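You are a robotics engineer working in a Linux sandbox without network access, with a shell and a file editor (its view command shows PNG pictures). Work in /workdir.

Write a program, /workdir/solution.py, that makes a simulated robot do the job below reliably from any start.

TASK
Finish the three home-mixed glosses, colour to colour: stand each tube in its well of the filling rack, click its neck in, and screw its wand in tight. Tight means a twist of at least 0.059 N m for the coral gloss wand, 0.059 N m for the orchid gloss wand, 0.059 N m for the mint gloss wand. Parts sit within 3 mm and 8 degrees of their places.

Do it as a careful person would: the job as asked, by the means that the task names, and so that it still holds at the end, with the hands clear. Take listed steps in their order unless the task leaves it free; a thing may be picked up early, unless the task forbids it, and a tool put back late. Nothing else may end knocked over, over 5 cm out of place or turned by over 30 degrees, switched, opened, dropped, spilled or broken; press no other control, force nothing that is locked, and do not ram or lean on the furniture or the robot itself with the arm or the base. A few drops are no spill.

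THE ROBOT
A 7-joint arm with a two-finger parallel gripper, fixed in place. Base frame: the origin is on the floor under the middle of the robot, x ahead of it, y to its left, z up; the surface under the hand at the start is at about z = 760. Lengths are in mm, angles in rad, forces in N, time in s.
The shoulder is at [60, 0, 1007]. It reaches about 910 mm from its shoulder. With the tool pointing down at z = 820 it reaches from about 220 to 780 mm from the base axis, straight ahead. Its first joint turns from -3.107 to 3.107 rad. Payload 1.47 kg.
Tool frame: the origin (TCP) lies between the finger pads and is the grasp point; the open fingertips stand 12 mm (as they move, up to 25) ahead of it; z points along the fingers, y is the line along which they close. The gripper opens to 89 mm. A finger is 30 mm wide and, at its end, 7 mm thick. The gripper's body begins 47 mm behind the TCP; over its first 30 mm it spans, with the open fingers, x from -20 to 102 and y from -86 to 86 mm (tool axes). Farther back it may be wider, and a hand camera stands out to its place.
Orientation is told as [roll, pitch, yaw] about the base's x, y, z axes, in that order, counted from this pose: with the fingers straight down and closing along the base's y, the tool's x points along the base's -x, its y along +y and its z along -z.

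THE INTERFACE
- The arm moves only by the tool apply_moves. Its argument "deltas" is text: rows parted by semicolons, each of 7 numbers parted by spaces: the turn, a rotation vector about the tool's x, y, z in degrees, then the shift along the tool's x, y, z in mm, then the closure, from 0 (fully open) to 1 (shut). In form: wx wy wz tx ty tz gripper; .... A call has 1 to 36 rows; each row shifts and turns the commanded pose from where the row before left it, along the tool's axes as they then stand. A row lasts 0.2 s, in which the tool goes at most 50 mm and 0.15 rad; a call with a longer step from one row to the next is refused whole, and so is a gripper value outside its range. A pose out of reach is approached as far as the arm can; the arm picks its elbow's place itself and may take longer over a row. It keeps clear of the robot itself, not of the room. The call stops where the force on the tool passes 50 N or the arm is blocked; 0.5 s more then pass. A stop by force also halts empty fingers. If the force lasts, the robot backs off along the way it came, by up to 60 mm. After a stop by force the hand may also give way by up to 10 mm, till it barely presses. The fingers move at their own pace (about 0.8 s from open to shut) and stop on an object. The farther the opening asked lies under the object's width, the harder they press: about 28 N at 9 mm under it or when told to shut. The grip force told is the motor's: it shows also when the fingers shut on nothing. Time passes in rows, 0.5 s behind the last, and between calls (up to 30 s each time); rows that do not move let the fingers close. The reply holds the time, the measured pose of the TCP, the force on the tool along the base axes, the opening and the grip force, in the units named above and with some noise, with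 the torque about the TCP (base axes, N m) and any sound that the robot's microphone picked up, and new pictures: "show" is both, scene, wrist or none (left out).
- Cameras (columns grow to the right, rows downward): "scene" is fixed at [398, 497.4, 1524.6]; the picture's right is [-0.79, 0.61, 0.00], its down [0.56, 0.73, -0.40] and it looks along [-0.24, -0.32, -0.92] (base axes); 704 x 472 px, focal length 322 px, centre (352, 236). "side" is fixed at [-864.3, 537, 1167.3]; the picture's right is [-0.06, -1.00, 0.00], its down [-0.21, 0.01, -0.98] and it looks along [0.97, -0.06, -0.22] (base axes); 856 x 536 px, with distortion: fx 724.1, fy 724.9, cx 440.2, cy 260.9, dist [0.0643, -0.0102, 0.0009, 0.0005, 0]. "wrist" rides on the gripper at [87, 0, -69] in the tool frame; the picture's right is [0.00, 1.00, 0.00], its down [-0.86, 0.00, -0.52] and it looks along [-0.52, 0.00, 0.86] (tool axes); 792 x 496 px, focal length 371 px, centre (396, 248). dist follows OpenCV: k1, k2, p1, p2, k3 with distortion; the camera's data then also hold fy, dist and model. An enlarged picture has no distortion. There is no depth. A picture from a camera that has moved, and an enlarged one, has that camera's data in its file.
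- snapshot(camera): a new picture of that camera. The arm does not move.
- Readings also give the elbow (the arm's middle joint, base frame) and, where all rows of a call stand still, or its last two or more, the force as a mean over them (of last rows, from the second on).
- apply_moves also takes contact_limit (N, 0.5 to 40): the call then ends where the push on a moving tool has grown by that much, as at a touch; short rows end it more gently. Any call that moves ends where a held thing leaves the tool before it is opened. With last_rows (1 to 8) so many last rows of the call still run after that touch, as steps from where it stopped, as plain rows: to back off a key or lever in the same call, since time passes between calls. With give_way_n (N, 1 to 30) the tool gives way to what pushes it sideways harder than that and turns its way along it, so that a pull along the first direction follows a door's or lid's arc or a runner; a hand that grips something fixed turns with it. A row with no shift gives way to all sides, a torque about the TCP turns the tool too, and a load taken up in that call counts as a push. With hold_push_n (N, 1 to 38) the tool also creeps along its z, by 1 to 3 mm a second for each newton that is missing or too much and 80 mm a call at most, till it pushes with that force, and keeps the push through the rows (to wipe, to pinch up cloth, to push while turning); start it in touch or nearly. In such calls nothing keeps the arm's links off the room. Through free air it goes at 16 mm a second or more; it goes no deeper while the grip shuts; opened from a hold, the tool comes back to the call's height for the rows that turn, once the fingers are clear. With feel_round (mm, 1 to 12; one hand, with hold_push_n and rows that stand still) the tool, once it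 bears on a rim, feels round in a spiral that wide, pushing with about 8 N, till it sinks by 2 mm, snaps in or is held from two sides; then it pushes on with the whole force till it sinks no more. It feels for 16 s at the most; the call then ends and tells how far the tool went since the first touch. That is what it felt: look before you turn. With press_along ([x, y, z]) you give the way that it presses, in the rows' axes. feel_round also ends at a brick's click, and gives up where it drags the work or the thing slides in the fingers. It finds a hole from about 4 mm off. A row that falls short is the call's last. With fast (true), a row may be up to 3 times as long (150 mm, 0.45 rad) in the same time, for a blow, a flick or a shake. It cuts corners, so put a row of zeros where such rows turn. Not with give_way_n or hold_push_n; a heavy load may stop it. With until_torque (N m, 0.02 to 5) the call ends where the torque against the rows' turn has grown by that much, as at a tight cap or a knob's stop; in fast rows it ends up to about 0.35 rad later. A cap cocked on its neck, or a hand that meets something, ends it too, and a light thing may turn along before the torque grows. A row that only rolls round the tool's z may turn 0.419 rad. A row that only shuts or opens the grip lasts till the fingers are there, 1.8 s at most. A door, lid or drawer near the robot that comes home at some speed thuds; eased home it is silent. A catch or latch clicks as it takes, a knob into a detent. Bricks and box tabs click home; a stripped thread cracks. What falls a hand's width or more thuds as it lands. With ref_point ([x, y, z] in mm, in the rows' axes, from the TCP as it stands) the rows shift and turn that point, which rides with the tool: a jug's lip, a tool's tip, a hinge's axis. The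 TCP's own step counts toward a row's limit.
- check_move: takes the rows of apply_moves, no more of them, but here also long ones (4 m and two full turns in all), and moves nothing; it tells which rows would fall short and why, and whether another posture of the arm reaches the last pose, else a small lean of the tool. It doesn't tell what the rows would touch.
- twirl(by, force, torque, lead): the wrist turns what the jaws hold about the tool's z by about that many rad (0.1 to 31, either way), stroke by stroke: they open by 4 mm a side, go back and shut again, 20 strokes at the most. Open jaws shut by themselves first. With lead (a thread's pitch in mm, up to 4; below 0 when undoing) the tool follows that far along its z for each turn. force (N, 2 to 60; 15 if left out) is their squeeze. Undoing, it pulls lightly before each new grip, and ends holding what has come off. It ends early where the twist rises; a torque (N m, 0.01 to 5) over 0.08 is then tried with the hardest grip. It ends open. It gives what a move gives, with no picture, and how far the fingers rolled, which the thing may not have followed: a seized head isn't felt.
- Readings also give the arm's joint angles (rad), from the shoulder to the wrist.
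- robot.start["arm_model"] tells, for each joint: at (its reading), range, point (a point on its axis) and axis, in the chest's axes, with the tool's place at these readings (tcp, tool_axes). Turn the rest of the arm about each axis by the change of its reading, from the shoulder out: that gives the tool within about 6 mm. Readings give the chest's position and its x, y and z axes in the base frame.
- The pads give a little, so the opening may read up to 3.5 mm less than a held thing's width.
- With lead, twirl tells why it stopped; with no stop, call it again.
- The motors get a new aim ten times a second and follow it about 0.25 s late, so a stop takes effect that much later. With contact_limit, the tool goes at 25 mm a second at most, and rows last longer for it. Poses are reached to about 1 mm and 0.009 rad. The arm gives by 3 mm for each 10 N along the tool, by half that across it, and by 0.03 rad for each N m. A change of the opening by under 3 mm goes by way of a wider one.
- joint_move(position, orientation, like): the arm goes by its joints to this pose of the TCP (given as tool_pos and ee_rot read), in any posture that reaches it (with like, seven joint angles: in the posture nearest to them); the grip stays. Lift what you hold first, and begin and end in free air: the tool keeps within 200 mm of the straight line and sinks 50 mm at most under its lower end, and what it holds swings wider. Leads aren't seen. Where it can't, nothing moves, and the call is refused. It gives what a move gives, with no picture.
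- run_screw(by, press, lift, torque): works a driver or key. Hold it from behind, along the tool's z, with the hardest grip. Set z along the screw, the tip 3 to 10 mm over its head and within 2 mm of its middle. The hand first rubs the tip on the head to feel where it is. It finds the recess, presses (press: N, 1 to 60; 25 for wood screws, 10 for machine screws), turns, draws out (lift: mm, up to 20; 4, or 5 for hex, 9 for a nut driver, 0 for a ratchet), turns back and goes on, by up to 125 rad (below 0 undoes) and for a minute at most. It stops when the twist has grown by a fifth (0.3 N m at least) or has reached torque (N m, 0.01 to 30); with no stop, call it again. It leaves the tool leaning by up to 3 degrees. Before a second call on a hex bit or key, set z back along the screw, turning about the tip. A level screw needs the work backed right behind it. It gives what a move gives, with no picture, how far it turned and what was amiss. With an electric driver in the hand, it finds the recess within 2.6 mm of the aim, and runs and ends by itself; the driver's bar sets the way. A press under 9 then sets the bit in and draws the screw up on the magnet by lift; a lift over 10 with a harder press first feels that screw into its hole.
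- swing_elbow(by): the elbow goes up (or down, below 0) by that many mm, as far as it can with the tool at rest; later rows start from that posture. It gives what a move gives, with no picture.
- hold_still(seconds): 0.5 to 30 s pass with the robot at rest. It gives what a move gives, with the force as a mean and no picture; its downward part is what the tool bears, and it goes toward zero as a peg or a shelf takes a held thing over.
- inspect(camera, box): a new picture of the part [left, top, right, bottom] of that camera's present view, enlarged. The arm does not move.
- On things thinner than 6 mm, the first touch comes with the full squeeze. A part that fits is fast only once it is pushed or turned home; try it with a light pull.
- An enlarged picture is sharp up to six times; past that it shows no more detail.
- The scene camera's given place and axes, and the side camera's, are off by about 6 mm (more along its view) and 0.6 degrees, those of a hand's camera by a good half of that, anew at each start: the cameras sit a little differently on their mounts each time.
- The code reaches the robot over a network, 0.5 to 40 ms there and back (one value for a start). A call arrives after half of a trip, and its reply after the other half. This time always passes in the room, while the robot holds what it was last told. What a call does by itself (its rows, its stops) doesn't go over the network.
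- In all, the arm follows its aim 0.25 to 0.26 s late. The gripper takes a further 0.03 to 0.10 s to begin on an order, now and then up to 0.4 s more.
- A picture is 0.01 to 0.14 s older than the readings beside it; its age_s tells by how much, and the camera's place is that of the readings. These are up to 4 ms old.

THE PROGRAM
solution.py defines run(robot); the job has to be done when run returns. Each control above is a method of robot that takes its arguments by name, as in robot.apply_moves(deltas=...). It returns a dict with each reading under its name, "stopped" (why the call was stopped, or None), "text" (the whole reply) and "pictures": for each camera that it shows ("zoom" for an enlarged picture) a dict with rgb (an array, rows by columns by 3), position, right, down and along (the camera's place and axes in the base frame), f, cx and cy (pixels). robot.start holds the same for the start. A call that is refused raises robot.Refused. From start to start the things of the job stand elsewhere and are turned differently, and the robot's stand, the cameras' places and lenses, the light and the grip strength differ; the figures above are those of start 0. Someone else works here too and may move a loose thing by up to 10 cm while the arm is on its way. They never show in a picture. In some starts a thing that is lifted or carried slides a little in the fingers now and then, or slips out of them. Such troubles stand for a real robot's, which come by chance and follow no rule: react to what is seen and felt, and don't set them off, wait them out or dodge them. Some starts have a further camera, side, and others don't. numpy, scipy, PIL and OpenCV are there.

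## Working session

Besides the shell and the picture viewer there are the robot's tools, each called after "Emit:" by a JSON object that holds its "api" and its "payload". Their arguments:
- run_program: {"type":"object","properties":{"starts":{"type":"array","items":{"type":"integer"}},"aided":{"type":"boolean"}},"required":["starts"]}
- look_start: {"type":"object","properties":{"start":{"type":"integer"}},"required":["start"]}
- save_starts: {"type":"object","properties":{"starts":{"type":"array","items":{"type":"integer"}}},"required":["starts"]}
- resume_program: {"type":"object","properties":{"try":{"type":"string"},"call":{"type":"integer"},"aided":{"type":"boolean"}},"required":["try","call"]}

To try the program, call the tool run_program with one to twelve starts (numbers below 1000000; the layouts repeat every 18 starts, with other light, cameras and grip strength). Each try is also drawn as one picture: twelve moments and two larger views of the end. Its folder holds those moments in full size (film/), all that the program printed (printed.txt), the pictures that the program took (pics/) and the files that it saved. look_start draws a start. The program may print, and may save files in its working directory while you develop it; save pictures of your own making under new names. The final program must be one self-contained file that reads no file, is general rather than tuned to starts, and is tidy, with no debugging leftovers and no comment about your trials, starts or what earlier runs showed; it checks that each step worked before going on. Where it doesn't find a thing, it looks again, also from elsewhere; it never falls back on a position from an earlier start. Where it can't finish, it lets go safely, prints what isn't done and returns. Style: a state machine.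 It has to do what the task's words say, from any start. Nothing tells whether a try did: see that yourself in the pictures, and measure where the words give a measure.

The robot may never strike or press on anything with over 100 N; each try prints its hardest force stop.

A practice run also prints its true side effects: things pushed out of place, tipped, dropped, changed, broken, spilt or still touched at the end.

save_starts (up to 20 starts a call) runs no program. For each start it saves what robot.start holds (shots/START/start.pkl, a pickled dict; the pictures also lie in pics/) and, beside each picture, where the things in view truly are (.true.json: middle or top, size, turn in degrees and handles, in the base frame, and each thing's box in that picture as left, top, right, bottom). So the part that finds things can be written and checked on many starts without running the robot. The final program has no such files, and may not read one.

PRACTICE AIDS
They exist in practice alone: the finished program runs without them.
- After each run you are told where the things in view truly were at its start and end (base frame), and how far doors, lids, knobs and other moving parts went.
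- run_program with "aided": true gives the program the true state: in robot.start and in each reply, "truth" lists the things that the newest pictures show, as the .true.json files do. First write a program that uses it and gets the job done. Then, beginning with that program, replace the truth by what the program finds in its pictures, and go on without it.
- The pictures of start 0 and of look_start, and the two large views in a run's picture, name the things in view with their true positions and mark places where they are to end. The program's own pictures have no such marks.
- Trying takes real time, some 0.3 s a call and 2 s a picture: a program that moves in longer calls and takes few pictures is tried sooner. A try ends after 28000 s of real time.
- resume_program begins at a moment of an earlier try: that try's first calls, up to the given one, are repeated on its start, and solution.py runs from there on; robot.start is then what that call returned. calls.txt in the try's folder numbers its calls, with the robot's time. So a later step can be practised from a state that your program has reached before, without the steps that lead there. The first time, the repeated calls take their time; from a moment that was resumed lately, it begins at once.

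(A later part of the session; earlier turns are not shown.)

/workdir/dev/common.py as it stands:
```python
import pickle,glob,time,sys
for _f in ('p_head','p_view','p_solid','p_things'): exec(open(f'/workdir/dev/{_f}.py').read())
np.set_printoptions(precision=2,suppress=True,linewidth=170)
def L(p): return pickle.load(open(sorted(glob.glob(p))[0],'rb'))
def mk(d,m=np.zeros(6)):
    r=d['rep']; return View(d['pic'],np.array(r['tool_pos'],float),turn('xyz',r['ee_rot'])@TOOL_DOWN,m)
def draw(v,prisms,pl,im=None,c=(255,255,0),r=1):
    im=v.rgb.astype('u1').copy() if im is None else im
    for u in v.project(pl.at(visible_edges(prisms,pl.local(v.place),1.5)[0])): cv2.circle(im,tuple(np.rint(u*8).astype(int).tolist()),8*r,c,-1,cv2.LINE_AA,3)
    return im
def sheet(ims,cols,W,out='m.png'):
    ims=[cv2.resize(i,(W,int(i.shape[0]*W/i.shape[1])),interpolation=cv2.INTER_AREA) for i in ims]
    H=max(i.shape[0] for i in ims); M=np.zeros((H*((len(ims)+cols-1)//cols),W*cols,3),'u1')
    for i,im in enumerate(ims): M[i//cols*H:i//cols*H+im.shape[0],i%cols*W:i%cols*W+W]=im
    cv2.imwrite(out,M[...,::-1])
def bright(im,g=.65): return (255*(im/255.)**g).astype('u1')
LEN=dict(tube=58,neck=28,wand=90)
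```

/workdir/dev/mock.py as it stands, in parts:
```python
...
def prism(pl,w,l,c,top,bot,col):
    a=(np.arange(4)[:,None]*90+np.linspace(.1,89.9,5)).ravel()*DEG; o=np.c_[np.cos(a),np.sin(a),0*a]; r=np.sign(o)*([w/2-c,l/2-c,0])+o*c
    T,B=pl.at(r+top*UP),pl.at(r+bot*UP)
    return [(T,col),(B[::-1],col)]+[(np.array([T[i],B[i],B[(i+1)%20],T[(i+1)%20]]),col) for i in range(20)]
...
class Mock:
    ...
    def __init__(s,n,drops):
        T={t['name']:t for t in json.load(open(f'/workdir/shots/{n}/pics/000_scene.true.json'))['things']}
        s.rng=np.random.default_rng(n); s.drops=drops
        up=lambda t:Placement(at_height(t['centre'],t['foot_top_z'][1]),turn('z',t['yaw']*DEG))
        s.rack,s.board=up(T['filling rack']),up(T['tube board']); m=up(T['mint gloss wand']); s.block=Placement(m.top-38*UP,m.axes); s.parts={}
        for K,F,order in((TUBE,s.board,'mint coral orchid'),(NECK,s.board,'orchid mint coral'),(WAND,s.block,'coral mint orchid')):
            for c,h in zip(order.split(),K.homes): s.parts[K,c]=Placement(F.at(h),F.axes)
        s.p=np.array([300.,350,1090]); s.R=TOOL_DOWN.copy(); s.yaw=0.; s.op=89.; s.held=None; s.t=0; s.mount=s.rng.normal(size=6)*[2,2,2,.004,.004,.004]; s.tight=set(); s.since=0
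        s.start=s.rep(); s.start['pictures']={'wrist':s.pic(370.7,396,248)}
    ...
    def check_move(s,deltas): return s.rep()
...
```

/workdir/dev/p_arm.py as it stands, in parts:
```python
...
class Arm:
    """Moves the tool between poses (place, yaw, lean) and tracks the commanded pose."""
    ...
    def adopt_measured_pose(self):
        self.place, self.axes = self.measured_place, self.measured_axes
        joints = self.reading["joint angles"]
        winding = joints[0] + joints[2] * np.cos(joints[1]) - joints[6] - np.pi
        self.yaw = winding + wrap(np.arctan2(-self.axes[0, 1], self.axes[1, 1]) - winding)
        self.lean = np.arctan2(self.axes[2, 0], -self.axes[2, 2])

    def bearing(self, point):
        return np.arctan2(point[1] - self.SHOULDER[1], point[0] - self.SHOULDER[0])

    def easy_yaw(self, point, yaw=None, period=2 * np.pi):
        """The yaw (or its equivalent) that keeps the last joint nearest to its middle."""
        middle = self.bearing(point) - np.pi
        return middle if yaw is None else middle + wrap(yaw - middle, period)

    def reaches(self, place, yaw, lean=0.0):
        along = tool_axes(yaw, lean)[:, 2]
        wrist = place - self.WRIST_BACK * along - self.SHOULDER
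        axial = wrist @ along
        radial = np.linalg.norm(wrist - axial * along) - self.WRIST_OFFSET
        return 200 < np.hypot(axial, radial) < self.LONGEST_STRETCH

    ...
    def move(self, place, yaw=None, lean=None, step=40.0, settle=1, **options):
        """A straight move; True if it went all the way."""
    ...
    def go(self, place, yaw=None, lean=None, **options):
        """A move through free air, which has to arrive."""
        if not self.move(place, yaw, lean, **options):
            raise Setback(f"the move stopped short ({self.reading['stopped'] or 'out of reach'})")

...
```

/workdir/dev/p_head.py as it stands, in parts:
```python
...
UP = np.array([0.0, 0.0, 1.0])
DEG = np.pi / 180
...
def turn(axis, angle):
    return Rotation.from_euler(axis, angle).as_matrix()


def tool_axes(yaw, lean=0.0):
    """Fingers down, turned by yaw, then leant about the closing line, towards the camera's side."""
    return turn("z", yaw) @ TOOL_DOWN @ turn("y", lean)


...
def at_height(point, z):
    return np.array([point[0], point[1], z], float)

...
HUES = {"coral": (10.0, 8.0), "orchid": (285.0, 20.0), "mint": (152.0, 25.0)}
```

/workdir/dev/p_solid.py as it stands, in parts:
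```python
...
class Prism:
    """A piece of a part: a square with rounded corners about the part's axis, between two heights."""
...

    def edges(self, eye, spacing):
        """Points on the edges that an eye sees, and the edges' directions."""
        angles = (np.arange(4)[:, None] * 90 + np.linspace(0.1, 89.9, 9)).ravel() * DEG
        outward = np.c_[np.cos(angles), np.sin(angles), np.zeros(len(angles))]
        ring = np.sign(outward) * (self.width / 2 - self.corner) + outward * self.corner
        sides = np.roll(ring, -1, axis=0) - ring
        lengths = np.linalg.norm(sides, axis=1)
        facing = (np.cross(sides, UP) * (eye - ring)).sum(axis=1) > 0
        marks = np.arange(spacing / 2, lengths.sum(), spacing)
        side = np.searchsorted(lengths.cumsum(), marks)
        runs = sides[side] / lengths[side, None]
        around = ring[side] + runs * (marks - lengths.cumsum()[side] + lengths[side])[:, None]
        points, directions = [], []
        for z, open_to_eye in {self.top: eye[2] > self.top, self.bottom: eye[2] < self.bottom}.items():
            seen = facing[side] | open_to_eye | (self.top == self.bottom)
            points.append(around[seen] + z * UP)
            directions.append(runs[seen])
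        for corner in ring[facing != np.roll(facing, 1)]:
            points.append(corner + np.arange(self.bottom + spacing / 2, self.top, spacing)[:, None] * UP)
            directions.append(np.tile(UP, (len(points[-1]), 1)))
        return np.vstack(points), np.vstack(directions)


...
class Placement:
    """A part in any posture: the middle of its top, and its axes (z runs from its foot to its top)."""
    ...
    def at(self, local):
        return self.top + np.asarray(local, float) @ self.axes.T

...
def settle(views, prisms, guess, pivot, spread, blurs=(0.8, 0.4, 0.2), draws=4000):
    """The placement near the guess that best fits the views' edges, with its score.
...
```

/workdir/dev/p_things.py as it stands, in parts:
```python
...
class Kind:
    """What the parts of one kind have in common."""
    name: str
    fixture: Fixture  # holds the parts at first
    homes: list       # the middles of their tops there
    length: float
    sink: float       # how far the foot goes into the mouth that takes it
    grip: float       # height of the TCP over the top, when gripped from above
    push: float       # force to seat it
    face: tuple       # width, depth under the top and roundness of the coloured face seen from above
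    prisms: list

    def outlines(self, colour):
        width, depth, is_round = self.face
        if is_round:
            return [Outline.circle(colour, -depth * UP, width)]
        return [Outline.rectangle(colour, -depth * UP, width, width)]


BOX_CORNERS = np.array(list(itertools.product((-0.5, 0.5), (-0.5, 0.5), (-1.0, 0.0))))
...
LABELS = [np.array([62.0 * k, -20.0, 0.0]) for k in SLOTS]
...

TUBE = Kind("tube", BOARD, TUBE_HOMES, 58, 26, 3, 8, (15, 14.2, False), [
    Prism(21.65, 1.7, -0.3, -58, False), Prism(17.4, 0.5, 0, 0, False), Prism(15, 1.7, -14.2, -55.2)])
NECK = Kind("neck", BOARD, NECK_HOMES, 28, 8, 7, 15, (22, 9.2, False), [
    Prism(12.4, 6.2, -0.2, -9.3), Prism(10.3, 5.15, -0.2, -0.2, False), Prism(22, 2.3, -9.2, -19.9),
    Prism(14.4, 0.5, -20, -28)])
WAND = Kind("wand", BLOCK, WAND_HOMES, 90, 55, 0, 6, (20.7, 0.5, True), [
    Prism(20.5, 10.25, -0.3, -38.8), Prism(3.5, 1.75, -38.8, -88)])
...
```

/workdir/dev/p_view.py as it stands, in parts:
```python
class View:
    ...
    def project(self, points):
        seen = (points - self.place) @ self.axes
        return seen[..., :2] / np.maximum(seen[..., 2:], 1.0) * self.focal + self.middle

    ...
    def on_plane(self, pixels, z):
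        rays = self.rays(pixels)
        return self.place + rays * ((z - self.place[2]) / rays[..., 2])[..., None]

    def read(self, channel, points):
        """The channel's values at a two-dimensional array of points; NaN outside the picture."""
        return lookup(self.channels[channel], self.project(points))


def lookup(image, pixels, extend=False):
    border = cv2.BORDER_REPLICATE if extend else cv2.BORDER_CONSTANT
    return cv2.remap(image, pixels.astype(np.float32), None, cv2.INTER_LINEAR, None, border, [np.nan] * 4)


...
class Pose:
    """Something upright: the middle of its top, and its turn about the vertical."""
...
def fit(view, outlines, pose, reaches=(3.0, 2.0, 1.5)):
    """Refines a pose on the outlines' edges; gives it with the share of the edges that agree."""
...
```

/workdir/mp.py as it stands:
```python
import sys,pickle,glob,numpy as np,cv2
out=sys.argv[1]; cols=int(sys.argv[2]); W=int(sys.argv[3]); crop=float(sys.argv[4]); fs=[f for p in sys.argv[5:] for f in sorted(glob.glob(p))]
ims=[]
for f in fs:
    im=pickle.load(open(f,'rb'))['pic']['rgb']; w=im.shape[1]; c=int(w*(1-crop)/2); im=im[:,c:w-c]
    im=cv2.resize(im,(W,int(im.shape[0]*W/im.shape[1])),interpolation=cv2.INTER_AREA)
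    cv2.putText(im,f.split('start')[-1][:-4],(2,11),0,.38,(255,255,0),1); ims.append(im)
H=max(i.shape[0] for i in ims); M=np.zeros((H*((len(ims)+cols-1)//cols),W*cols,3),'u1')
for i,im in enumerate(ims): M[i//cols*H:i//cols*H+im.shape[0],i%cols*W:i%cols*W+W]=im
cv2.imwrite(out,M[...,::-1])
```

View /workdir/m.png

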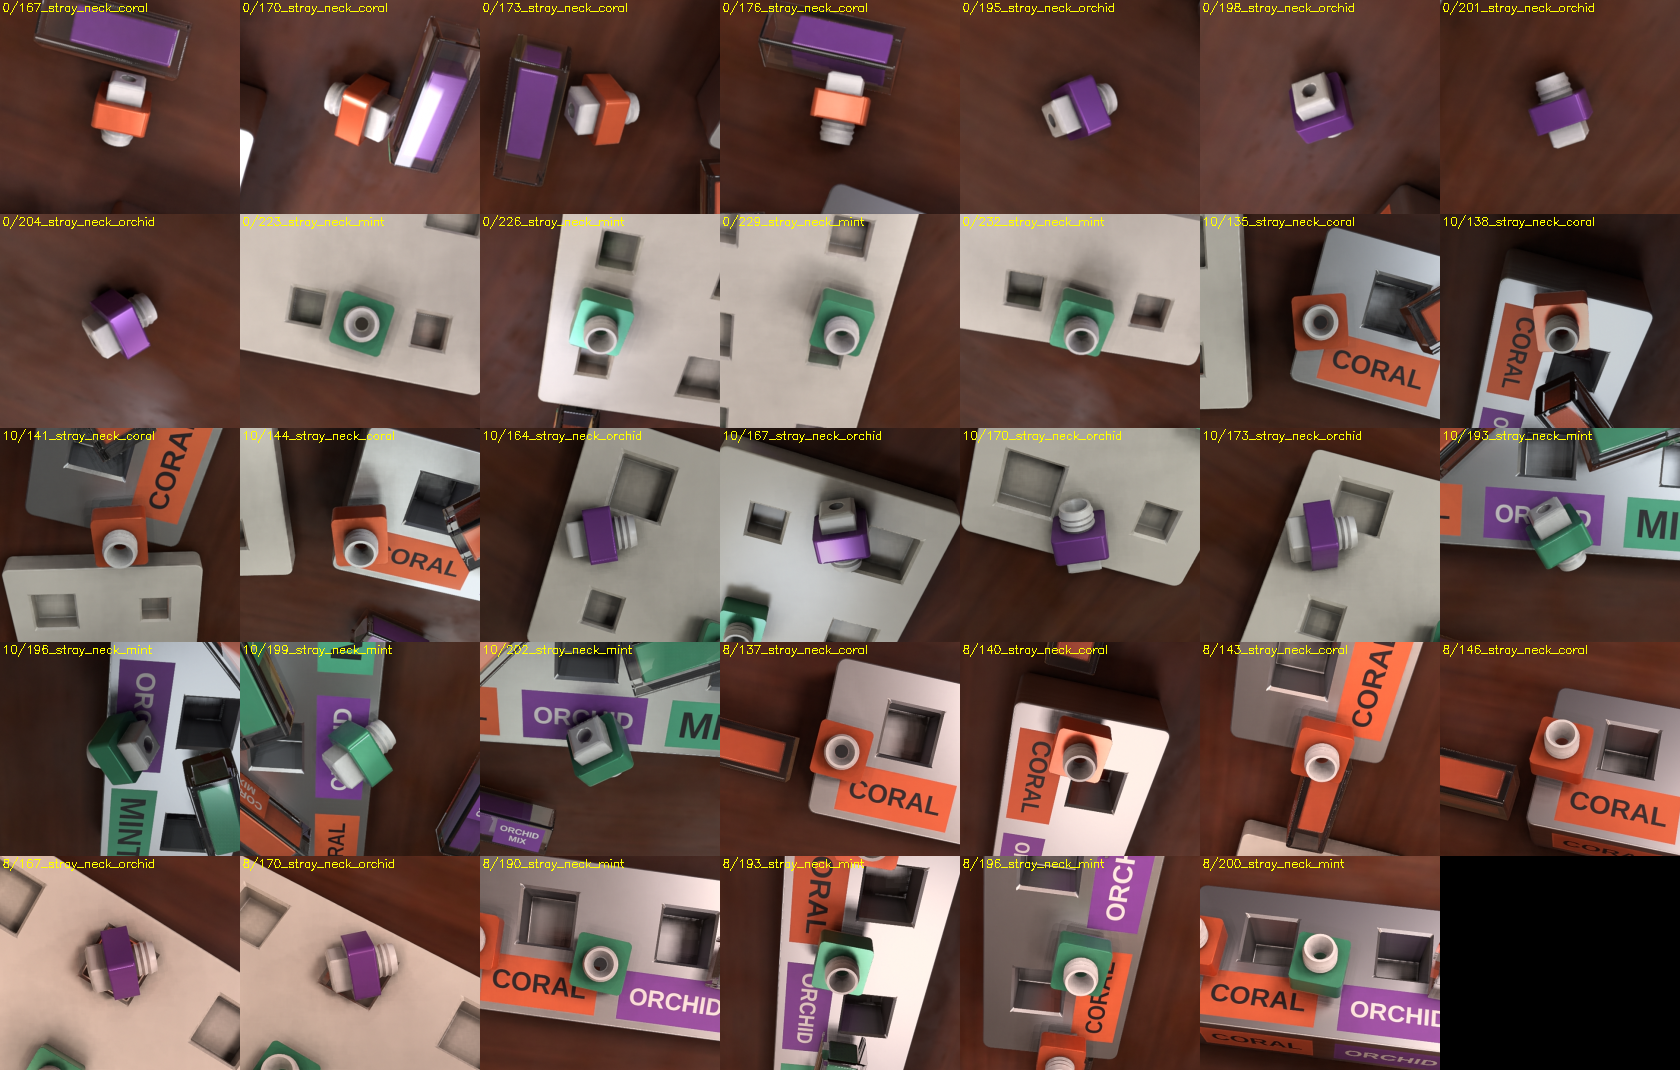

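View /workdir/m2.png

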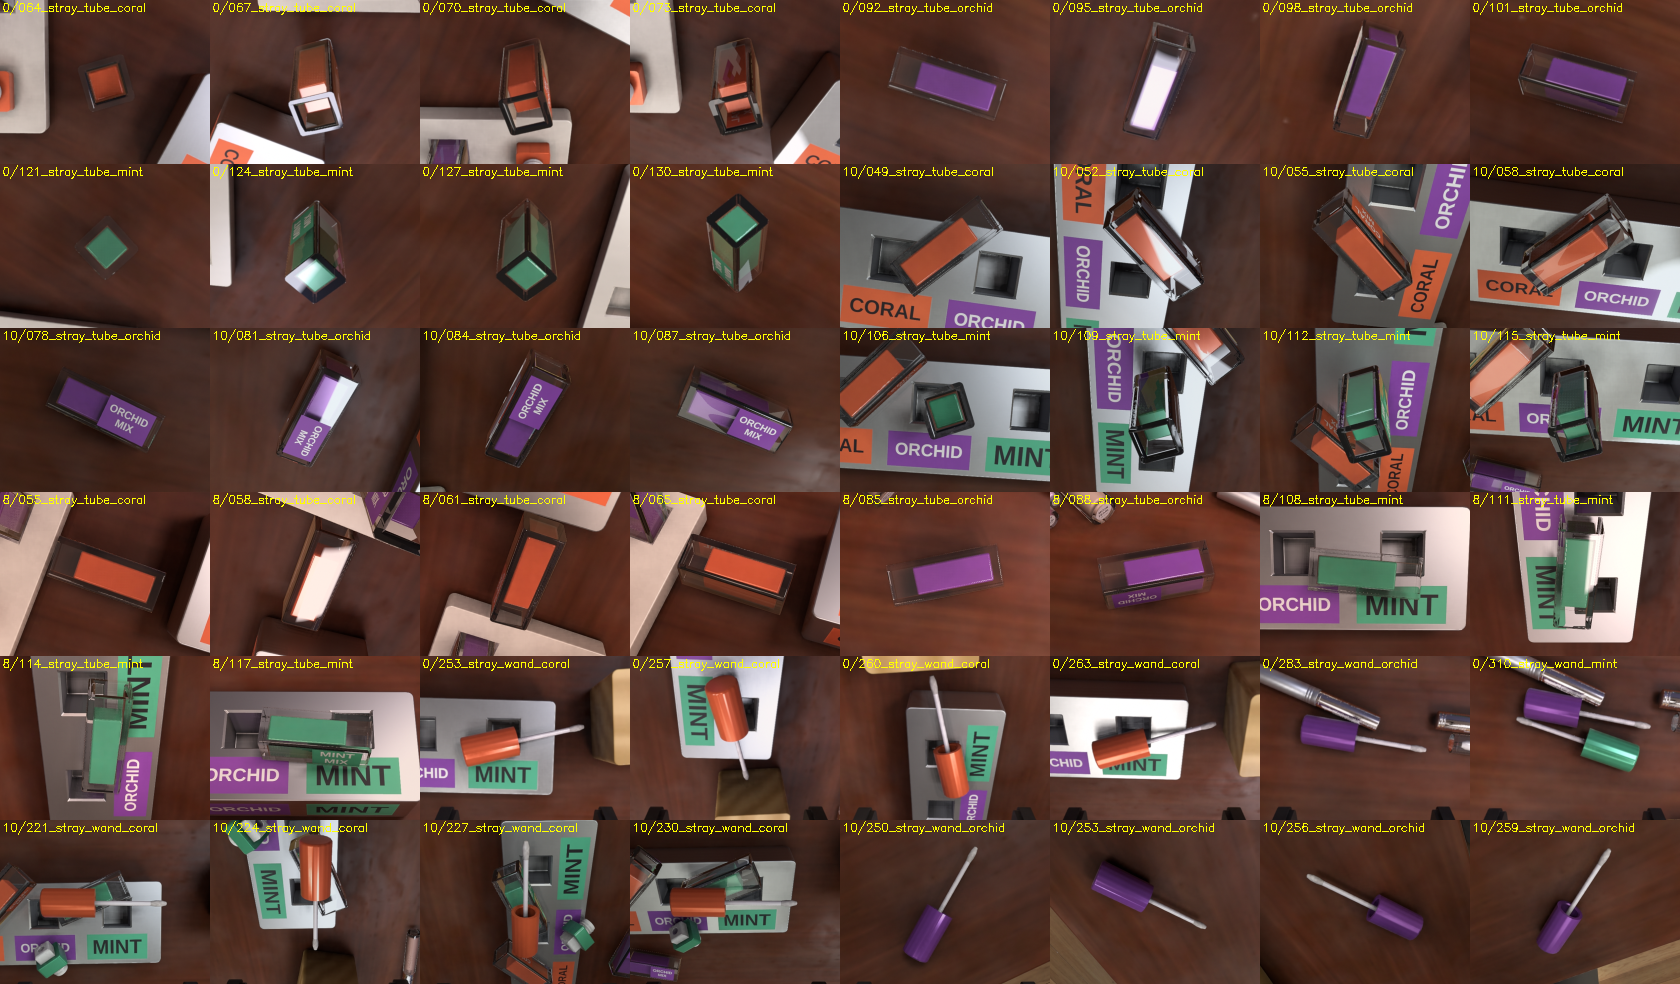

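```bash
cd /workdir; cat > dev/p_stray.py <<'E'


def colour_map(view, colour, known):
    """From -1 to 1 per pixel: how surely it shows this colour. Known things (corner sets) count for nothing."""
    values = view.channels[colour]
    ground = np.median(values)
    image = np.clip(4 * (values - ground) / max(np.percentile(values, 99.8) - ground, 50) - 1.5, -1, 1)
    covered = np.zeros(image.shape, np.uint8)
    for corners in known:
        cv2.fillConvexPoly(covered, cv2.convexHull(np.rint(view.project(corners)).astype(np.int32)), 1)
    return np.where(covered, np.minimum(image, 0), image).astype(np.float32)


def cover(views, maps, prism, middles, axes):
    """For each placement of a prism about its middle: how much of its outline is filled with colour."""
    points, normals = prism.surface()
    world, outward = middles[:, None] + points @ axes.transpose(0, 2, 1), normals @ axes.transpose(0, 2, 1)
    total = 0.0
    for view, image in zip(views, maps):
        toward = (view.place - middles) / np.linalg.norm(view.place - middles, axis=1, keepdims=True)
        areas = np.maximum((outward * toward[:, None]).sum(axis=2), 0)
        total = total + (areas * np.nan_to_num(lookup(image, view.project(world)))).sum(axis=1)
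    return total / len(views) / (np.linalg.norm(normals, axis=1).sum() / 4)


def find_posture(views, maps, kind, near, far):
    """The placement of a part that lies anyhow near the line from near to far, and how well it fits."""
    generator, body = np.random.default_rng(0), kind.body
    middles = near + generator.uniform(size=(6000, 1)) * (far - near) + generator.normal(size=(6000, 3)) * 4
    axes = Rotation.from_quat(generator.normal(size=(6000, 4))).as_matrix()
    for scale in np.geomspace(1, 0.04, 12):
        scores = cover(views, maps, body, middles, axes)
        elite = np.argsort(-scores)[:40].repeat(25)
        steps = generator.normal(size=(len(elite), 6)) * scale * (np.arange(len(elite)) % 25 > 0)[:, None]
        middles = middles[elite] + 4 * steps[:, :3]
        axes = axes[elite] @ Rotation.from_rotvec(0.35 * steps[:, 3:]).as_matrix()
    pivot = (body.top + body.bottom) / 2 * UP
    spread = [1.0, 1.0, 1.5, 0.06, 0.06, 0.0 if kind is WAND else 0.1]
    fits = [settle(views, kind.prisms, Placement(middles[0] - ends @ pivot, ends), pivot, spread, draws=1500)
            for ends in (axes[0], axes[0] @ turn("x", np.pi))]
    return fits, scores.max()
E
python - <<'E'
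import re
s=open('/workdir/dev/p_solid.py').read()
s=s.replace('''    def edges(self, eye, spacing):
        """Points on the edges that an eye sees, and the edges' directions."""
        angles = (np.arange(4)[:, None] * 90 + np.linspace(0.1, 89.9, 9)).ravel() * DEG
        outward = np.c_[np.cos(angles), np.sin(angles), np.zeros(len(angles))]
        ring = np.sign(outward) * (self.width / 2 - self.corner) + outward * self.corner
        sides = np.roll(ring, -1, axis=0) - ring
        lengths = np.linalg.norm(sides, axis=1)
        facing = (np.cross(sides, UP) * (eye - ring)).sum(axis=1) > 0
        marks = np.arange(spacing / 2, lengths.sum(), spacing)
        side = np.searchsorted(lengths.cumsum(), marks)
        runs = sides[side] / lengths[side, None]
        around = ring[side] + runs * (marks - lengths.cumsum()[side] + lengths[side])[:, None]
        points, directions = [], []
        for z, open_to_eye in {self.top: eye[2] > self.top, self.bottom: eye[2] < self.bottom}.items():
            seen = facing[side] | open_to_eye | (self.top == self.bottom)
            points.append(around[seen] + z * UP)
            directions.append(runs[seen])
        for corner in ring[facing != np.roll(facing, 1)]:
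''','''    def ring(self):
        """The corners of the cross-section, and the sides that follow them."""
        angles = (np.arange(4)[:, None] * 90 + np.linspace(0.1, 89.9, 9)).ravel() * DEG
        outward = np.c_[np.cos(angles), np.sin(angles), np.zeros(len(angles))]
        corners = np.sign(outward) * (self.width / 2 - self.corner) + outward * self.corner
        return corners, np.roll(corners, -1, axis=0) - corners

    def rim(self, spacing):
        """Evenly spaced points round the cross-section, and its direction at each."""
        corners, sides = self.ring()
        lengths = np.linalg.norm(sides, axis=1)
        marks = np.arange(spacing / 2, lengths.sum(), spacing)
        side = np.searchsorted(lengths.cumsum(), marks)
        runs = sides[side] / lengths[side, None]
        return corners[side] + runs * (marks - lengths.cumsum()[side] + lengths[side])[:, None], runs

    def surface(self, spacing=4.0):
        """Points on the surface, counted from the prism's middle, and their normals times their areas."""
        around, runs = self.rim(spacing)
        length = self.top - self.bottom
        levels = int(length / spacing) + 1
        points = [around + ((k + 0.5) / levels - 0.5) * length * UP for k in range(levels)]
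        normals = [np.cross(runs, UP) * spacing * length / levels] * levels
        for end, share in itertools.product((-1, 1), (0.5, 0.87)):
            points.append(around * share + end * length / 2 * UP)
            normals.append(np.tile(end * UP * spacing * self.width / 8, (len(around), 1)))
        return np.vstack(points), np.vstack(normals)

    def edges(self, eye, spacing):
        """Points on the edges that an eye sees, and the edges' directions."""
        (corners, sides), (around, runs) = self.ring(), self.rim(spacing)
        points, directions = [], []
        for z, open_to_eye in {self.top: eye[2] > self.top, self.bottom: eye[2] < self.bottom}.items():
            seen = ((np.cross(runs, UP) * (eye - around)).sum(axis=1) > 0) | open_to_eye | (self.top == self.bottom)
            points.append(around[seen] + z * UP)
            directions.append(runs[seen])
        facing = (np.cross(sides, UP) * (eye - corners)).sum(axis=1) > 0
        for corner in corners[facing != np.roll(facing, 1)]:
''')
open('/workdir/dev/p_solid.py','w').write(s)
s=open('/workdir/dev/p_things.py').read()
s=s.replace('''    prisms: list

''','''    prisms: list      # its pieces, the coloured one first

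    @property
    def body(self):
        return self.prisms[0]

''')
s=s.replace('''    Prism(21.65, 1.7, -0.3, -58, False), Prism(17.4, 0.5, 0, 0, False), Prism(15, 1.7, -14.2, -55.2)])''','''    Prism(15, 1.7, -14.2, -55.2), Prism(21.65, 1.7, -0.3, -58, False), Prism(17.4, 0.5, 0, 0, False)])''')
s=s.replace('''    Prism(12.4, 6.2, -0.2, -9.3), Prism(10.3, 5.15, -0.2, -0.2, False), Prism(22, 2.3, -9.2, -19.9),
''','''    Prism(22, 2.3, -9.2, -19.9), Prism(12.4, 6.2, -0.2, -9.3), Prism(10.3, 5.15, -0.2, -0.2, False),
''')
open('/workdir/dev/p_things.py','w').write(s)
E
sed -i "s/'p_things'):/'p_things','p_stray'):/" dev/common.py
cat > dev/s1.py <<'E'
exec(open('/workdir/dev/common.py').read())
K=dict(tube=TUBE,neck=NECK,wand=WAND)
ims=[]; rng=np.random.default_rng(1)
for run in sorted(glob.glob(sys.argv[1])):
  for kn in sys.argv[2].split(','):
    for col in HUES:
        fs=sorted(glob.glob(f'{run}/*_stray_{kn}_{col}.pkl'))
        if len(fs)<2: continue
        ds=[pickle.load(open(f,'rb')) for f in fs]; vs=[mk(d,d['mount']) for d in ds]; T=ds[-1]['T']; t=T[f'{col} gloss {kn}']; c=np.array(t['centre'],float)
        r=T['filling rack']; rack=Pose(at_height(r['centre'],794),r['yaw']*DEG); lab=LABELS[list(HUES).index(col)]
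        known=[rack.at(lab+BOX_CORNERS*[56,26,0]),rack.at(lab+[0,-15,0]+BOX_CORNERS*[56,2,34])]
        for k2 in K:
            o=T.get(f'{col} gloss {k2}')
            if k2!=kn and o and np.linalg.norm(np.array(o['centre'])-c)<150: known.append(np.array(o['centre'])+(BOX_CORNERS+[0,0,.5])*[40,40,30])
        t0=time.time(); maps=[colour_map(v,col,known) for v in vs]
        c0=c+rng.normal(size=3)*3+(K[kn] is WAND)*0
        if kn=='wand':
            m=maps[0]>0; ys,xs=np.nonzero(m); c0=vs[0].on_plane(np.array([xs.mean(),ys.mean()]),c[2])
        fits,cov=find_posture(vs,maps,K[kn],at_height(c0,765),at_height(c0,850))
        fits.sort(key=lambda f:-f[1]); pl=fits[0][0]
        print(run[-7:],kn,col,len(vs),'cover %.2f edges %.3f vs %.3f'%(cov,fits[0][1],fits[1][1]),'err',pl.at(-K[kn].length/2*UP)-c,'tilt %.0f true %d'%(np.arccos(pl.axes[2,2])/DEG,t['tilt']),'%.1fs'%(time.time()-t0),flush=True)
        for v in vs[:2]: ims.append(draw(v,K[kn].prisms,pl,bright(v.rgb))[:,100:692])
sheet(ims,8,210)
E
export OMP_NUM_THREADS=1; timeout 550 python dev/s1.py 'runs/013_*' tube,neck,wand
```

```text
_start0 tube coral 4 cover -0.11 edges 0.433 vs 0.261 err [-0.18 -0.05  0.52] tilt 1 true 0 9.2s
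_start0 tube orchid 4 cover 0.52 edges 0.390 vs 0.232 err [ 0.09 -0.36  0.92] tilt 90 true 90 9.6s
_start0 tube mint 4 cover -0.03 edges 0.283 vs 0.122 err [-0.14 -0.17  0.79] tilt 178 true 180 9.0s
_start0 neck coral 4 cover 0.37 edges 0.418 vs 0.200 err [-0.34 -1.05  0.56] tilt 110 true 115 6.5s
_start0 neck orchid 4 cover 0.28 edges 0.465 vs 0.330 err [ 0.33 -0.16  0.87] tilt 111 true 115 6.6s
_start0 neck mint 4 cover 0.24 edges 0.190 vs 0.167 err [-3.17  0.29 -2.1 ] tilt 143 true 0 6.5s
_start0 wand coral 4 cover 0.70 edges 0.491 vs 0.276 err [-0.33  0.13  1.45] tilt 81 true 80 7.2s
start10 tube coral 4 cover 0.52 edges 0.407 vs 0.226 err [0.42 0.21 0.68] tilt 90 true 90 8.9s
start10 tube orchid 4 cover 0.65 edges 0.163 vs 0.150 err [-0.14  1.33  6.57] tilt 91 true 90 9.2s
start10 tube mint 4 cover -0.08 edges 0.478 vs 0.327 err [ 0.25  0.23 -0.13] tilt 0 true 0 9.2s
start10 neck coral 4 cover -0.03 edges 0.090 vs 0.062 err [-2.4   2.13 -2.67] tilt 63 true 0 6.3s
start10 neck orchid 4 cover 0.43 edges 0.463 vs 0.331 err [0.56 0.22 0.07] tilt 89 true 90 6.4s
start10 neck mint 4 cover 0.20 edges 0.235 vs 0.173 err [-1.54 -2.39  1.47] tilt 98 true 118 6.5s
start10 wand coral 4 cover 0.73 edges 0.464 vs 0.285 err [-0.69  0.51  0.08] tilt 90 true 90 7.0s
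start10 wand orchid 4 cover 0.81 edges 0.546 vs 0.295 err [-0.64  0.43  0.53] tilt 91 true 90 6.9s
_start8 tube coral 4 cover 0.35 edges 0.359 vs 0.226 err [0.21 0.56 0.21] tilt 89 true 90 8.6s
_start8 tube orchid 2 cover 0.87 edges 0.370 vs 0.277 err [-0.98  0.29  0.03] tilt 89 true 90 4.2s
_start8 tube mint 4 cover 0.64 edges 0.374 vs 0.244 err [0.45 0.19 0.39] tilt 90 true 90 8.6s
_start8 neck coral 4 cover -0.01 edges 0.191 vs 0.143 err [-0.49 -0.09 -0.66] tilt 132 true 0 6.4s
_start8 neck orchid 2 cover 0.70 edges 0.370 vs 0.330 err [ 0.88  0.83 -3.61] tilt 88 true 89 3.3s
_start8 neck mint 4 cover 0.21 edges 0.172 vs 0.125 err [-0.22  0.36 -0.13] tilt 133 true 0 6.3s
```

View /workdir/m.png

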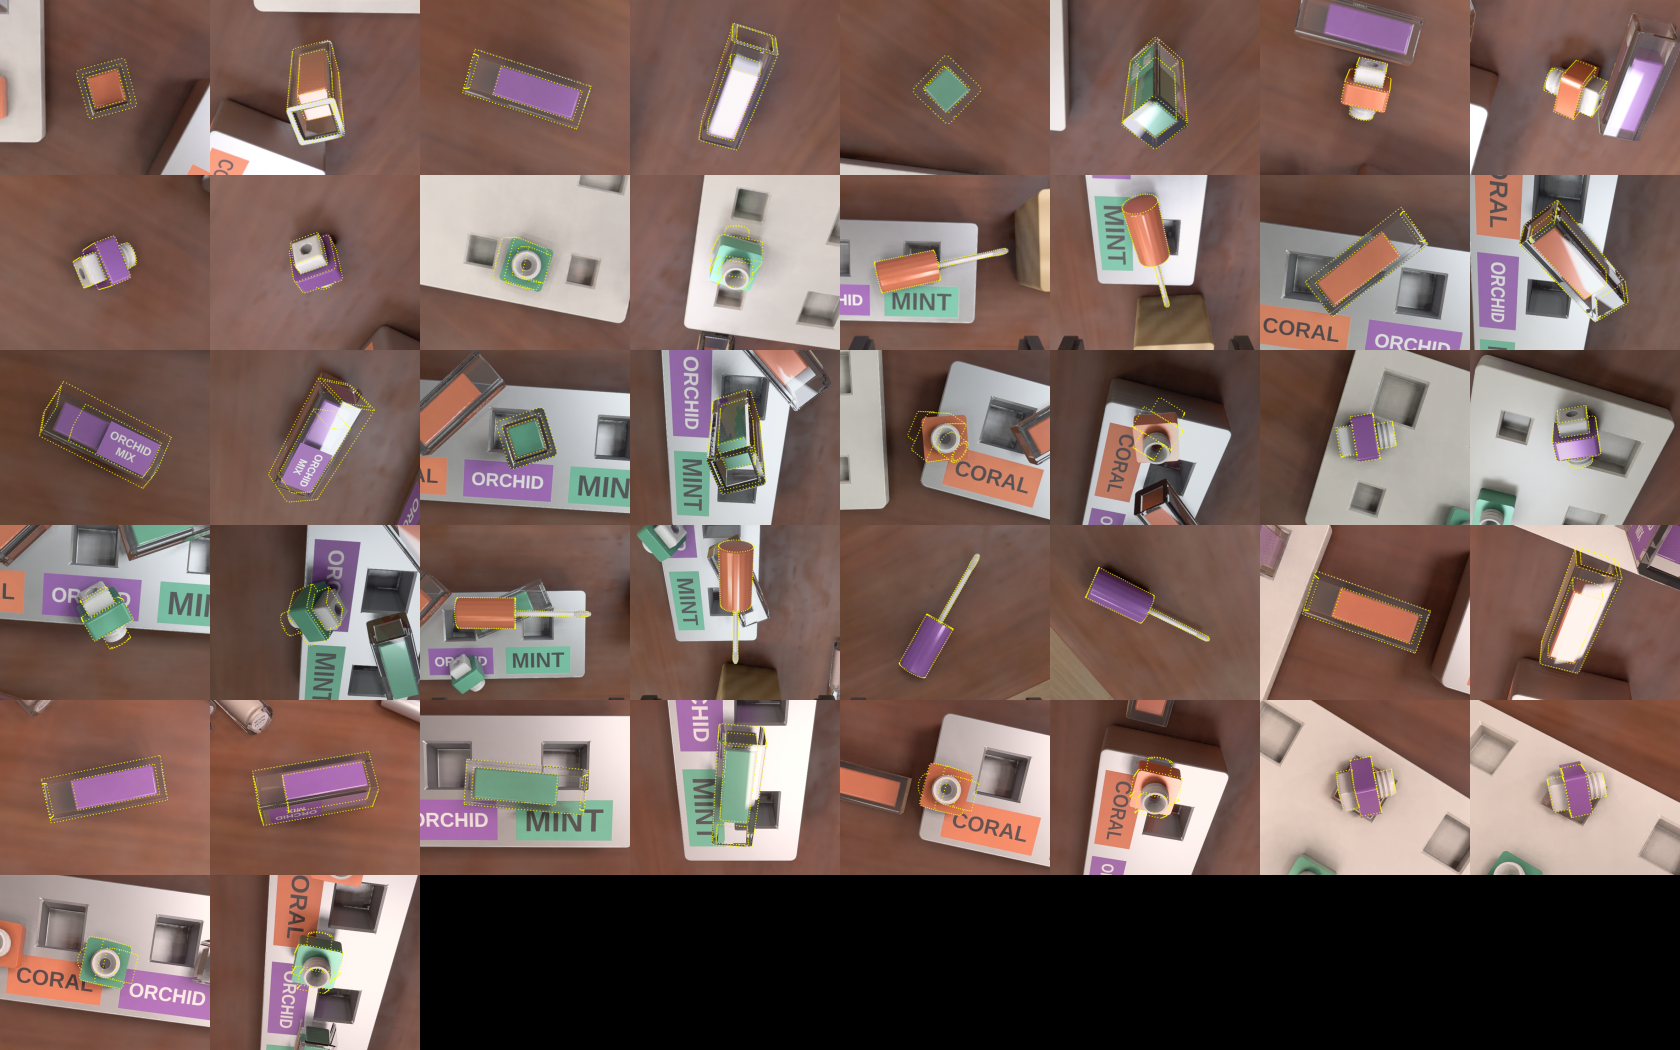

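```bash
cd /workdir; cat > dev/p_stray.py <<'E'


def colour_map(view, colour, known):
    """From -1 to 1 per pixel: how surely it shows this colour. Known things (corner sets) count for nothing."""
    values = view.channels[colour]
    ground = np.median(values)
    image = np.clip(4 * (values - ground) / max(np.percentile(values, 99.8) - ground, 50) - 1.3, -1, 1)
    covered = np.zeros(image.shape, np.uint8)
    for corners in known:
        cv2.fillConvexPoly(covered, cv2.convexHull(np.rint(view.project(corners)).astype(np.int32)), 1)
    return np.where(covered, np.minimum(image, 0), image).astype(np.float32)


def cover(views, maps, prism, middles, axes):
    """For each placement of a prism about its middle: how much of its outline is filled with colour."""
    points, normals = prism.surface()
    world, outward = middles[:, None] + points @ axes.transpose(0, 2, 1), normals @ axes.transpose(0, 2, 1)
    total = 0.0
    for view, image in zip(views, maps):
        toward = (view.place - middles) / np.linalg.norm(view.place - middles, axis=1, keepdims=True)
        areas = np.maximum((outward * toward[:, None]).sum(axis=2), 0)
        total = total + (areas * np.nan_to_num(lookup(image, view.project(world)))).sum(axis=1)
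    return total


def fill_colour(views, maps, prism, near, far, tilt):
    """The middle, between near and far, and the axes with which a prism best fills the colour; tilt may be free."""
    generator = np.random.default_rng(0)
    middles = near + generator.uniform(size=(4000, 1)) * (far - near) + generator.normal(size=(4000, 3)) * 4
    free = np.array([1, 1, 1] if tilt is None else [1, 0, 0])
    angles = generator.uniform(0, 2 * np.pi, (4000, 3)) * free + [0, tilt or 0, 0]
    for scale in np.geomspace(1, 0.05, 10):
        elite = np.argsort(-cover(views, maps, prism, middles, turn("ZYZ", angles)))[:40].repeat(20)
        steps = generator.normal(size=(len(elite), 6)) * scale * (np.arange(len(elite)) % 20 > 0)[:, None]
        middles, angles = middles[elite] + 4 * steps[:, :3], angles[elite] + 0.35 * free * steps[:, 3:]
    return middles[0], turn("ZYZ", angles[0])


def find_placement(views, colour, known, kind, near, far):
    """The placement of a part that lies anyhow near the line from near to far, and how well its edges fit."""
    maps = []
    for view in views:
        size = int(10 * view.focal / np.linalg.norm(view.place - near))
        maps.append(cv2.morphologyEx(colour_map(view, colour, known), cv2.MORPH_CLOSE, np.ones((size, size))))
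    pivot, fits = (kind.body.top + kind.body.bottom) / 2 * UP, []
    for tilt in (*kind.rests, None):
        middle, axes = fill_colour(views, maps, kind.body, near, far, tilt)
        for ends in (axes, axes @ turn("x", np.pi)):
            guess = Placement(middle - ends @ pivot, ends)
            spread = [2.0, 2.0, 3.0, 0.07, 0.07, 0.0 if kind is WAND else 0.12]
            fits.append(settle(views, kind.prisms, guess, pivot, spread, blurs=(1.2, 0.6, 0.3), draws=2500))
    return fits
E
python - <<'E'
s=open('/workdir/dev/p_things.py').read()
s=s.replace('''    prisms: list      # its''','''    rests: tuple      # tilts at which it can lie on a level surface, either end first
    prisms: list      # its''')
s=s.replace("(15, 14.2, False), [","(15, 14.2, False), (0, 90 * DEG), [").replace("(22, 9.2, False), [","(22, 9.2, False), (0, 90 * DEG, 113 * DEG), [").replace("(20.7, 0.5, True), [","(20.7, 0.5, True), (0, 90 * DEG), [")
open('/workdir/dev/p_things.py','w').write(s)
s=open('/workdir/dev/s1.py').read()
s=s.replace("fits,cov=find_posture(vs,maps,K[kn],at_height(c0,765),at_height(c0,850))","fits=find_placement(vs,col,known,K[kn],at_height(c0,765),at_height(c0,850)); sc=np.array([f[1] for f in fits])")
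s=s.replace("'cover %.2f edges %.3f vs %.3f'%(cov,fits[0][1],fits[1][1])","sc").replace("sheet(ims,8,210)","sheet(ims,8,210,sys.argv[3])")
open('/workdir/dev/s1.py','w').write(s)
E
export OMP_NUM_THREADS=1; (timeout 560 python dev/s1.py 'runs/013_*' neck m.png > /tmp/a.txt 2>&1 &) ; timeout 560 python dev/s1.py 'runs/013_*' tube,wand m2.png; sleep 5; cat /tmp/a.txt
```

```text
_start0 tube coral 4 [0.49 0.44 0.1  0.12 0.49 0.46] err [0.1  0.15 0.61] tilt 0 true 0 25.3s
_start0 tube orchid 4 [0.11 0.1  0.29 0.42 0.38 0.26] err [ 0.05 -0.25  0.92] tilt 89 true 90 25.6s
_start0 tube mint 4 [0.26 0.39 0.06 0.03 0.3  0.33] err [ 0.46 -0.72  0.14] tilt 180 true 180 24.2s
_start0 wand coral 4 [0.16 0.14 0.3  0.53 0.31 0.54] err [-0.11 -0.01  1.34] tilt 81 true 80 17.6s
start10 tube coral 4 [0.1  0.14 0.27 0.44 0.25 0.44] err [0.43 0.19 0.68] tilt 90 true 90 23.6s
start10 tube orchid 4 [0.11 0.14 0.31 0.34 0.24 0.27] err [0.03 0.24 0.88] tilt 91 true 90 22.3s
start10 tube mint 4 [0.51 0.49 0.13 0.14 0.5  0.36] err [ 0.13  0.11 -0.55] tilt 0 true 0 22.9s
start10 wand coral 4 [0.21 0.17 0.31 0.5  0.32 0.5 ] err [-0.7   0.52  0.25] tilt 90 true 90 17.5s
start10 wand orchid 4 [0.12 0.07 0.33 0.6  0.34 0.59] err [-0.64  0.46  0.55] tilt 91 true 90 17.8s
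_start8 tube coral 4 [0.12 0.16 0.41 0.39 0.41 0.4 ] err [0.41 0.47 0.1 ] tilt 90 true 90 23.8s
_start8 tube orchid 2 [0.08 0.09 0.3  0.41 0.41 0.27] err [-0.94  0.38 -0.14] tilt 89 true 90 11.6s
_start8 tube mint 4 [0.17 0.19 0.38 0.28 0.26 0.38] err [ 0.56 -0.17  0.54] tilt 89 true 90 22.3s
_start0 neck coral 4 [0.19 0.2  0.49 0.23 0.53 0.38 0.33 0.53] err [-0.35 -0.72  0.64] tilt 113 true 115 24.3s
_start0 neck orchid 4 [0.18 0.21 0.22 0.54 0.54 0.35 0.36 0.54] err [0.04 0.01 0.74] tilt 114 true 115 24.3s
_start0 neck mint 4 [0.54 0.38 0.16 0.17 0.17 0.15 0.25 0.31] err [-0.34 -0.46  0.84] tilt 2 true 0 23.2s
start10 neck coral 4 [0.56 0.41 0.19 0.16 0.17 0.16 0.26 0.22] err [-0.2   0.17  0.66] tilt 2 true 0 22.1s
start10 neck orchid 4 [0.25 0.29 0.48 0.35 0.33 0.48 0.48 0.35] err [0.62 0.17 0.11] tilt 89 true 90 22.3s
start10 neck mint 4 [0.14 0.21 0.3  0.46 0.15 0.17 0.2  0.37] err [-0.67 -0.01 -0.16] tilt 114 true 118 19.9s
_start8 neck coral 4 [0.64 0.42 0.15 0.14 0.07 0.09 0.45 0.33] err [-0.24 -0.1   0.29] tilt 2 true 0 21.0s
_start8 neck orchid 2 [0.17 0.2  0.31 0.37 0.23 0.2  0.43 0.36] err [ 0.71  0.13 -2.18] tilt 87 true 89 11.5s
_start8 neck mint 4 [0.59 0.39 0.19 0.13 0.17 0.17 0.28 0.28] err [-0.01  0.17  0.13] tilt 1 true 0 22.2s
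```

```bash
cd /workdir; python - <<'E'
s=open('/workdir/dev/p_stray.py').read()
s=s.replace('''            fits.append(settle(views, kind.prisms, guess, pivot, spread, blurs=(1.2, 0.6, 0.3), draws=2500))
''','''            found, edges = settle(views, kind.prisms, guess, pivot, spread, blurs=(1.2, 0.6, 0.3), draws=2500)
            fits.append((found, edges, cover(views, maps, kind.body, found.at([pivot]), found.axes[None])[0]))
''')
s=s.replace("    return total\n","    return total / len(views) / (np.linalg.norm(normals, axis=1).sum() / 4)\n")
open('/workdir/dev/p_stray.py','w').write(s)
s=open('/workdir/dev/s1.py').read()
s=s.replace("len(vs),sc,","len(vs),sc,np.array([f[2] for f in fits]),")
open('/workdir/dev/s1.py','w').write(s)
E
export OMP_NUM_THREADS=1; (timeout 560 python dev/s1.py 'runs/013_*' neck m.png > /tmp/a.txt 2>&1 &) ; timeout 560 python dev/s1.py 'runs/013_*' tube m2.png; sleep 15; cat /tmp/a.txt
```

```text
_start0 tube coral 4 [0.49 0.44 0.1  0.12 0.49 0.46] [ 0.04  0.05  0.01  0.01 -0.33 -0.33] err [0.1  0.15 0.61] tilt 0 true 0 22.4s
_start0 tube orchid 4 [0.11 0.1  0.29 0.42 0.38 0.26] [0.65 0.64 0.54 0.74 0.31 0.28] err [ 0.05 -0.25  0.92] tilt 89 true 90 24.7s
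_start0 tube mint 4 [0.26 0.39 0.06 0.03 0.3  0.33] [ 0.11  0.09  0.    0.06 -0.3  -0.3 ] err [ 0.46 -0.72  0.14] tilt 180 true 180 23.2s
start10 tube coral 4 [0.1  0.14 0.27 0.44 0.25 0.44] [0.59 0.54 0.43 0.62 0.25 0.23] err [0.46 0.22 0.64] tilt 90 true 90 24.0s
start10 tube orchid 4 [0.12 0.15 0.31 0.34 0.26 0.29] [0.51 0.58 0.69 0.68 0.34 0.3 ] err [0.01 0.27 0.88] tilt 90 true 90 22.8s
start10 tube mint 4 [0.52 0.49 0.15 0.14 0.51 0.48] [ 0.08  0.09 -0.   -0.02 -0.26 -0.37] err [ 0.14  0.16 -0.32] tilt 0 true 0 23.2s
_start8 tube coral 4 [0.12 0.16 0.41 0.4  0.39 0.4 ] [0.25 0.27 0.03 0.13 0.1  0.13] err [0.28 0.3  0.43] tilt 90 true 90 24.1s
_start8 tube orchid 2 [0.17 0.13 0.3  0.41 0.41 0.24] [0.78 0.93 0.66 0.77 0.32 0.38] err [-0.96  0.34  0.05] tilt 89 true 90 11.3s
_start8 tube mint 4 [0.16 0.19 0.38 0.28 0.38 0.26] [0.65 0.58 0.5  0.62 0.37 0.4 ] err [ 0.7  -0.1   0.55] tilt 89 true 90 23.1s
_start0 neck coral 4 [0.19 0.2  0.49 0.23 0.53 0.38 0.33 0.53] [ 0.29  0.29  0.31  0.26  0.3   0.35 -0.14 -0.21] err [-0.35 -0.72  0.64] tilt 113 true 115 22.7s
_start0 neck orchid 4 [0.18 0.21 0.22 0.54 0.54 0.35 0.36 0.54] [ 0.21  0.21  0.21  0.25  0.22  0.2  -0.1  -0.1 ] err [0.04 0.01 0.74] tilt 114 true 115 24.1s
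_start0 neck mint 4 [0.54 0.38 0.16 0.17 0.17 0.15 0.25 0.31] [0.32 0.31 0.07 0.11 0.19 0.3  0.19 0.28] err [-0.34 -0.46  0.84] tilt 2 true 0 23.6s
start10 neck coral 4 [0.56 0.41 0.19 0.16 0.17 0.16 0.26 0.22] [-0.06 -0.06 -0.11 -0.23  0.    0.05 -0.07 -0.31] err [-0.2   0.17  0.66] tilt 2 true 0 22.7s
start10 neck orchid 4 [0.25 0.29 0.48 0.35 0.33 0.48 0.48 0.35] [ 0.34  0.33  0.34  0.35  0.37  0.36 -0.03  0.02] err [0.62 0.17 0.11] tilt 89 true 90 21.9s
start10 neck mint 4 [0.14 0.21 0.3  0.46 0.15 0.17 0.2  0.37] [ 0.1   0.16  0.13 -0.11  0.19 -0.08  0.   -0.09] err [-0.67 -0.01 -0.16] tilt 114 true 118 23.4s
_start8 neck coral 4 [0.64 0.42 0.15 0.14 0.07 0.09 0.45 0.33] [-0.05 -0.08 -0.04 -0.1  -0.09 -0.04 -0.29 -0.06] err [-0.24 -0.1   0.29] tilt 2 true 0 23.0s
_start8 neck orchid 2 [0.17 0.2  0.31 0.37 0.23 0.2  0.43 0.36] [ 0.6   0.54  0.61  0.52  0.43 -0.02  0.46  0.  ] err [ 0.71  0.13 -2.18] tilt 87 true 89 11.6s
_start8 neck mint 4 [0.59 0.39 0.19 0.13 0.17 0.17 0.28 0.28] [ 0.2   0.2  -0.05  0.18  0.18  0.26  0.32  0.07] err [-0.01  0.17  0.13] tilt 1 true 0 21.8s
```

```bash
cd /workdir; grep -h -i -A3 "check_move" runs/*/printed.txt runs/*/log.txt 2>/dev/null | cut -c1-400 | head -20; grep -l joint_move runs/*/calls.txt | head; python mp.py m.png 3 520 1 runs/009_start*/00[0-9]_survey.pkl; ls runs/009_start1 | head
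```

```text
001_survey.pkl
002_survey.pkl
003_cal0_full.pkl
004_cal0.pkl
005_cal1.pkl
006_cal2.pkl
007_cal3.pkl
008_cal4.pkl
009_top_tube_coral0_full.pkl
010_top_tube_coral0.pkl
```

```bash
cd /workdir; cat dev/p_head.py dev/p_arm.py dev/p_view.py > solution.py; cat >> solution.py <<'E'
def run(robot):
    np.set_printoptions(precision=2,suppress=True)
    a=Arm(robot)
    def J(t): print(t,a.measured_place,np.array(a.reading['joint angles']),round(a.reading['time'],1))
    def chk(p,y,l):
        ax=tool_axes(y,l); row=[*Rotation.from_matrix(a.axes.T@ax).as_rotvec(degrees=True),*(a.axes.T@(np.array(p)-a.place)),0]
        r=robot.check_move(deltas=' '.join(f'{v:.3f}' for v in row)); print('CHK',p,round(y,2),round(l,2),a.reaches(np.array(p,float),y,l),{k:v for k,v in r.items() if k!='pictures'})
    p=np.array([60,560,960.]); y=a.easy_yaw(p)
    a.go(p,y,0); J('start')
    chk([60,560,900],y,0); chk([60,860,900],y,0); chk([60,560,900],y,1.0); chk([60,560,900],y+3.1,0.)
    for yy,l in ((0,57),(0,0),(0,-33),(0,57),(90,57),(90,-33),(-90,-33),(-90,57),(45,57),(45,-33),(0,0)):
        ok=a.move(p,y+yy*DEG,l*DEG); J(f'{yy} {l} {ok}')
    q=list(a.reading['joint angles']); like=[a.bearing(p),0.2,0,1.8,0,1.2,0]
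    r=robot.joint_move(position=list(a.measured_place),orientation=list(a.reading['ee_rot']),like=like); a.reading=r; J('jm'); print(r['text'][:500])
    a.adopt_measured_pose()
    for yy,l in ((0,57),(0,0),(0,57),(20,20)):
        ok=a.move(p,y+yy*DEG,l*DEG); J(f'{yy} {l} {ok}')
    r=robot.joint_move(position=list(a.measured_place),orientation=list(a.reading['ee_rot']),like=like); a.reading=r; J('jm')
E
```

```text
(no output)
```

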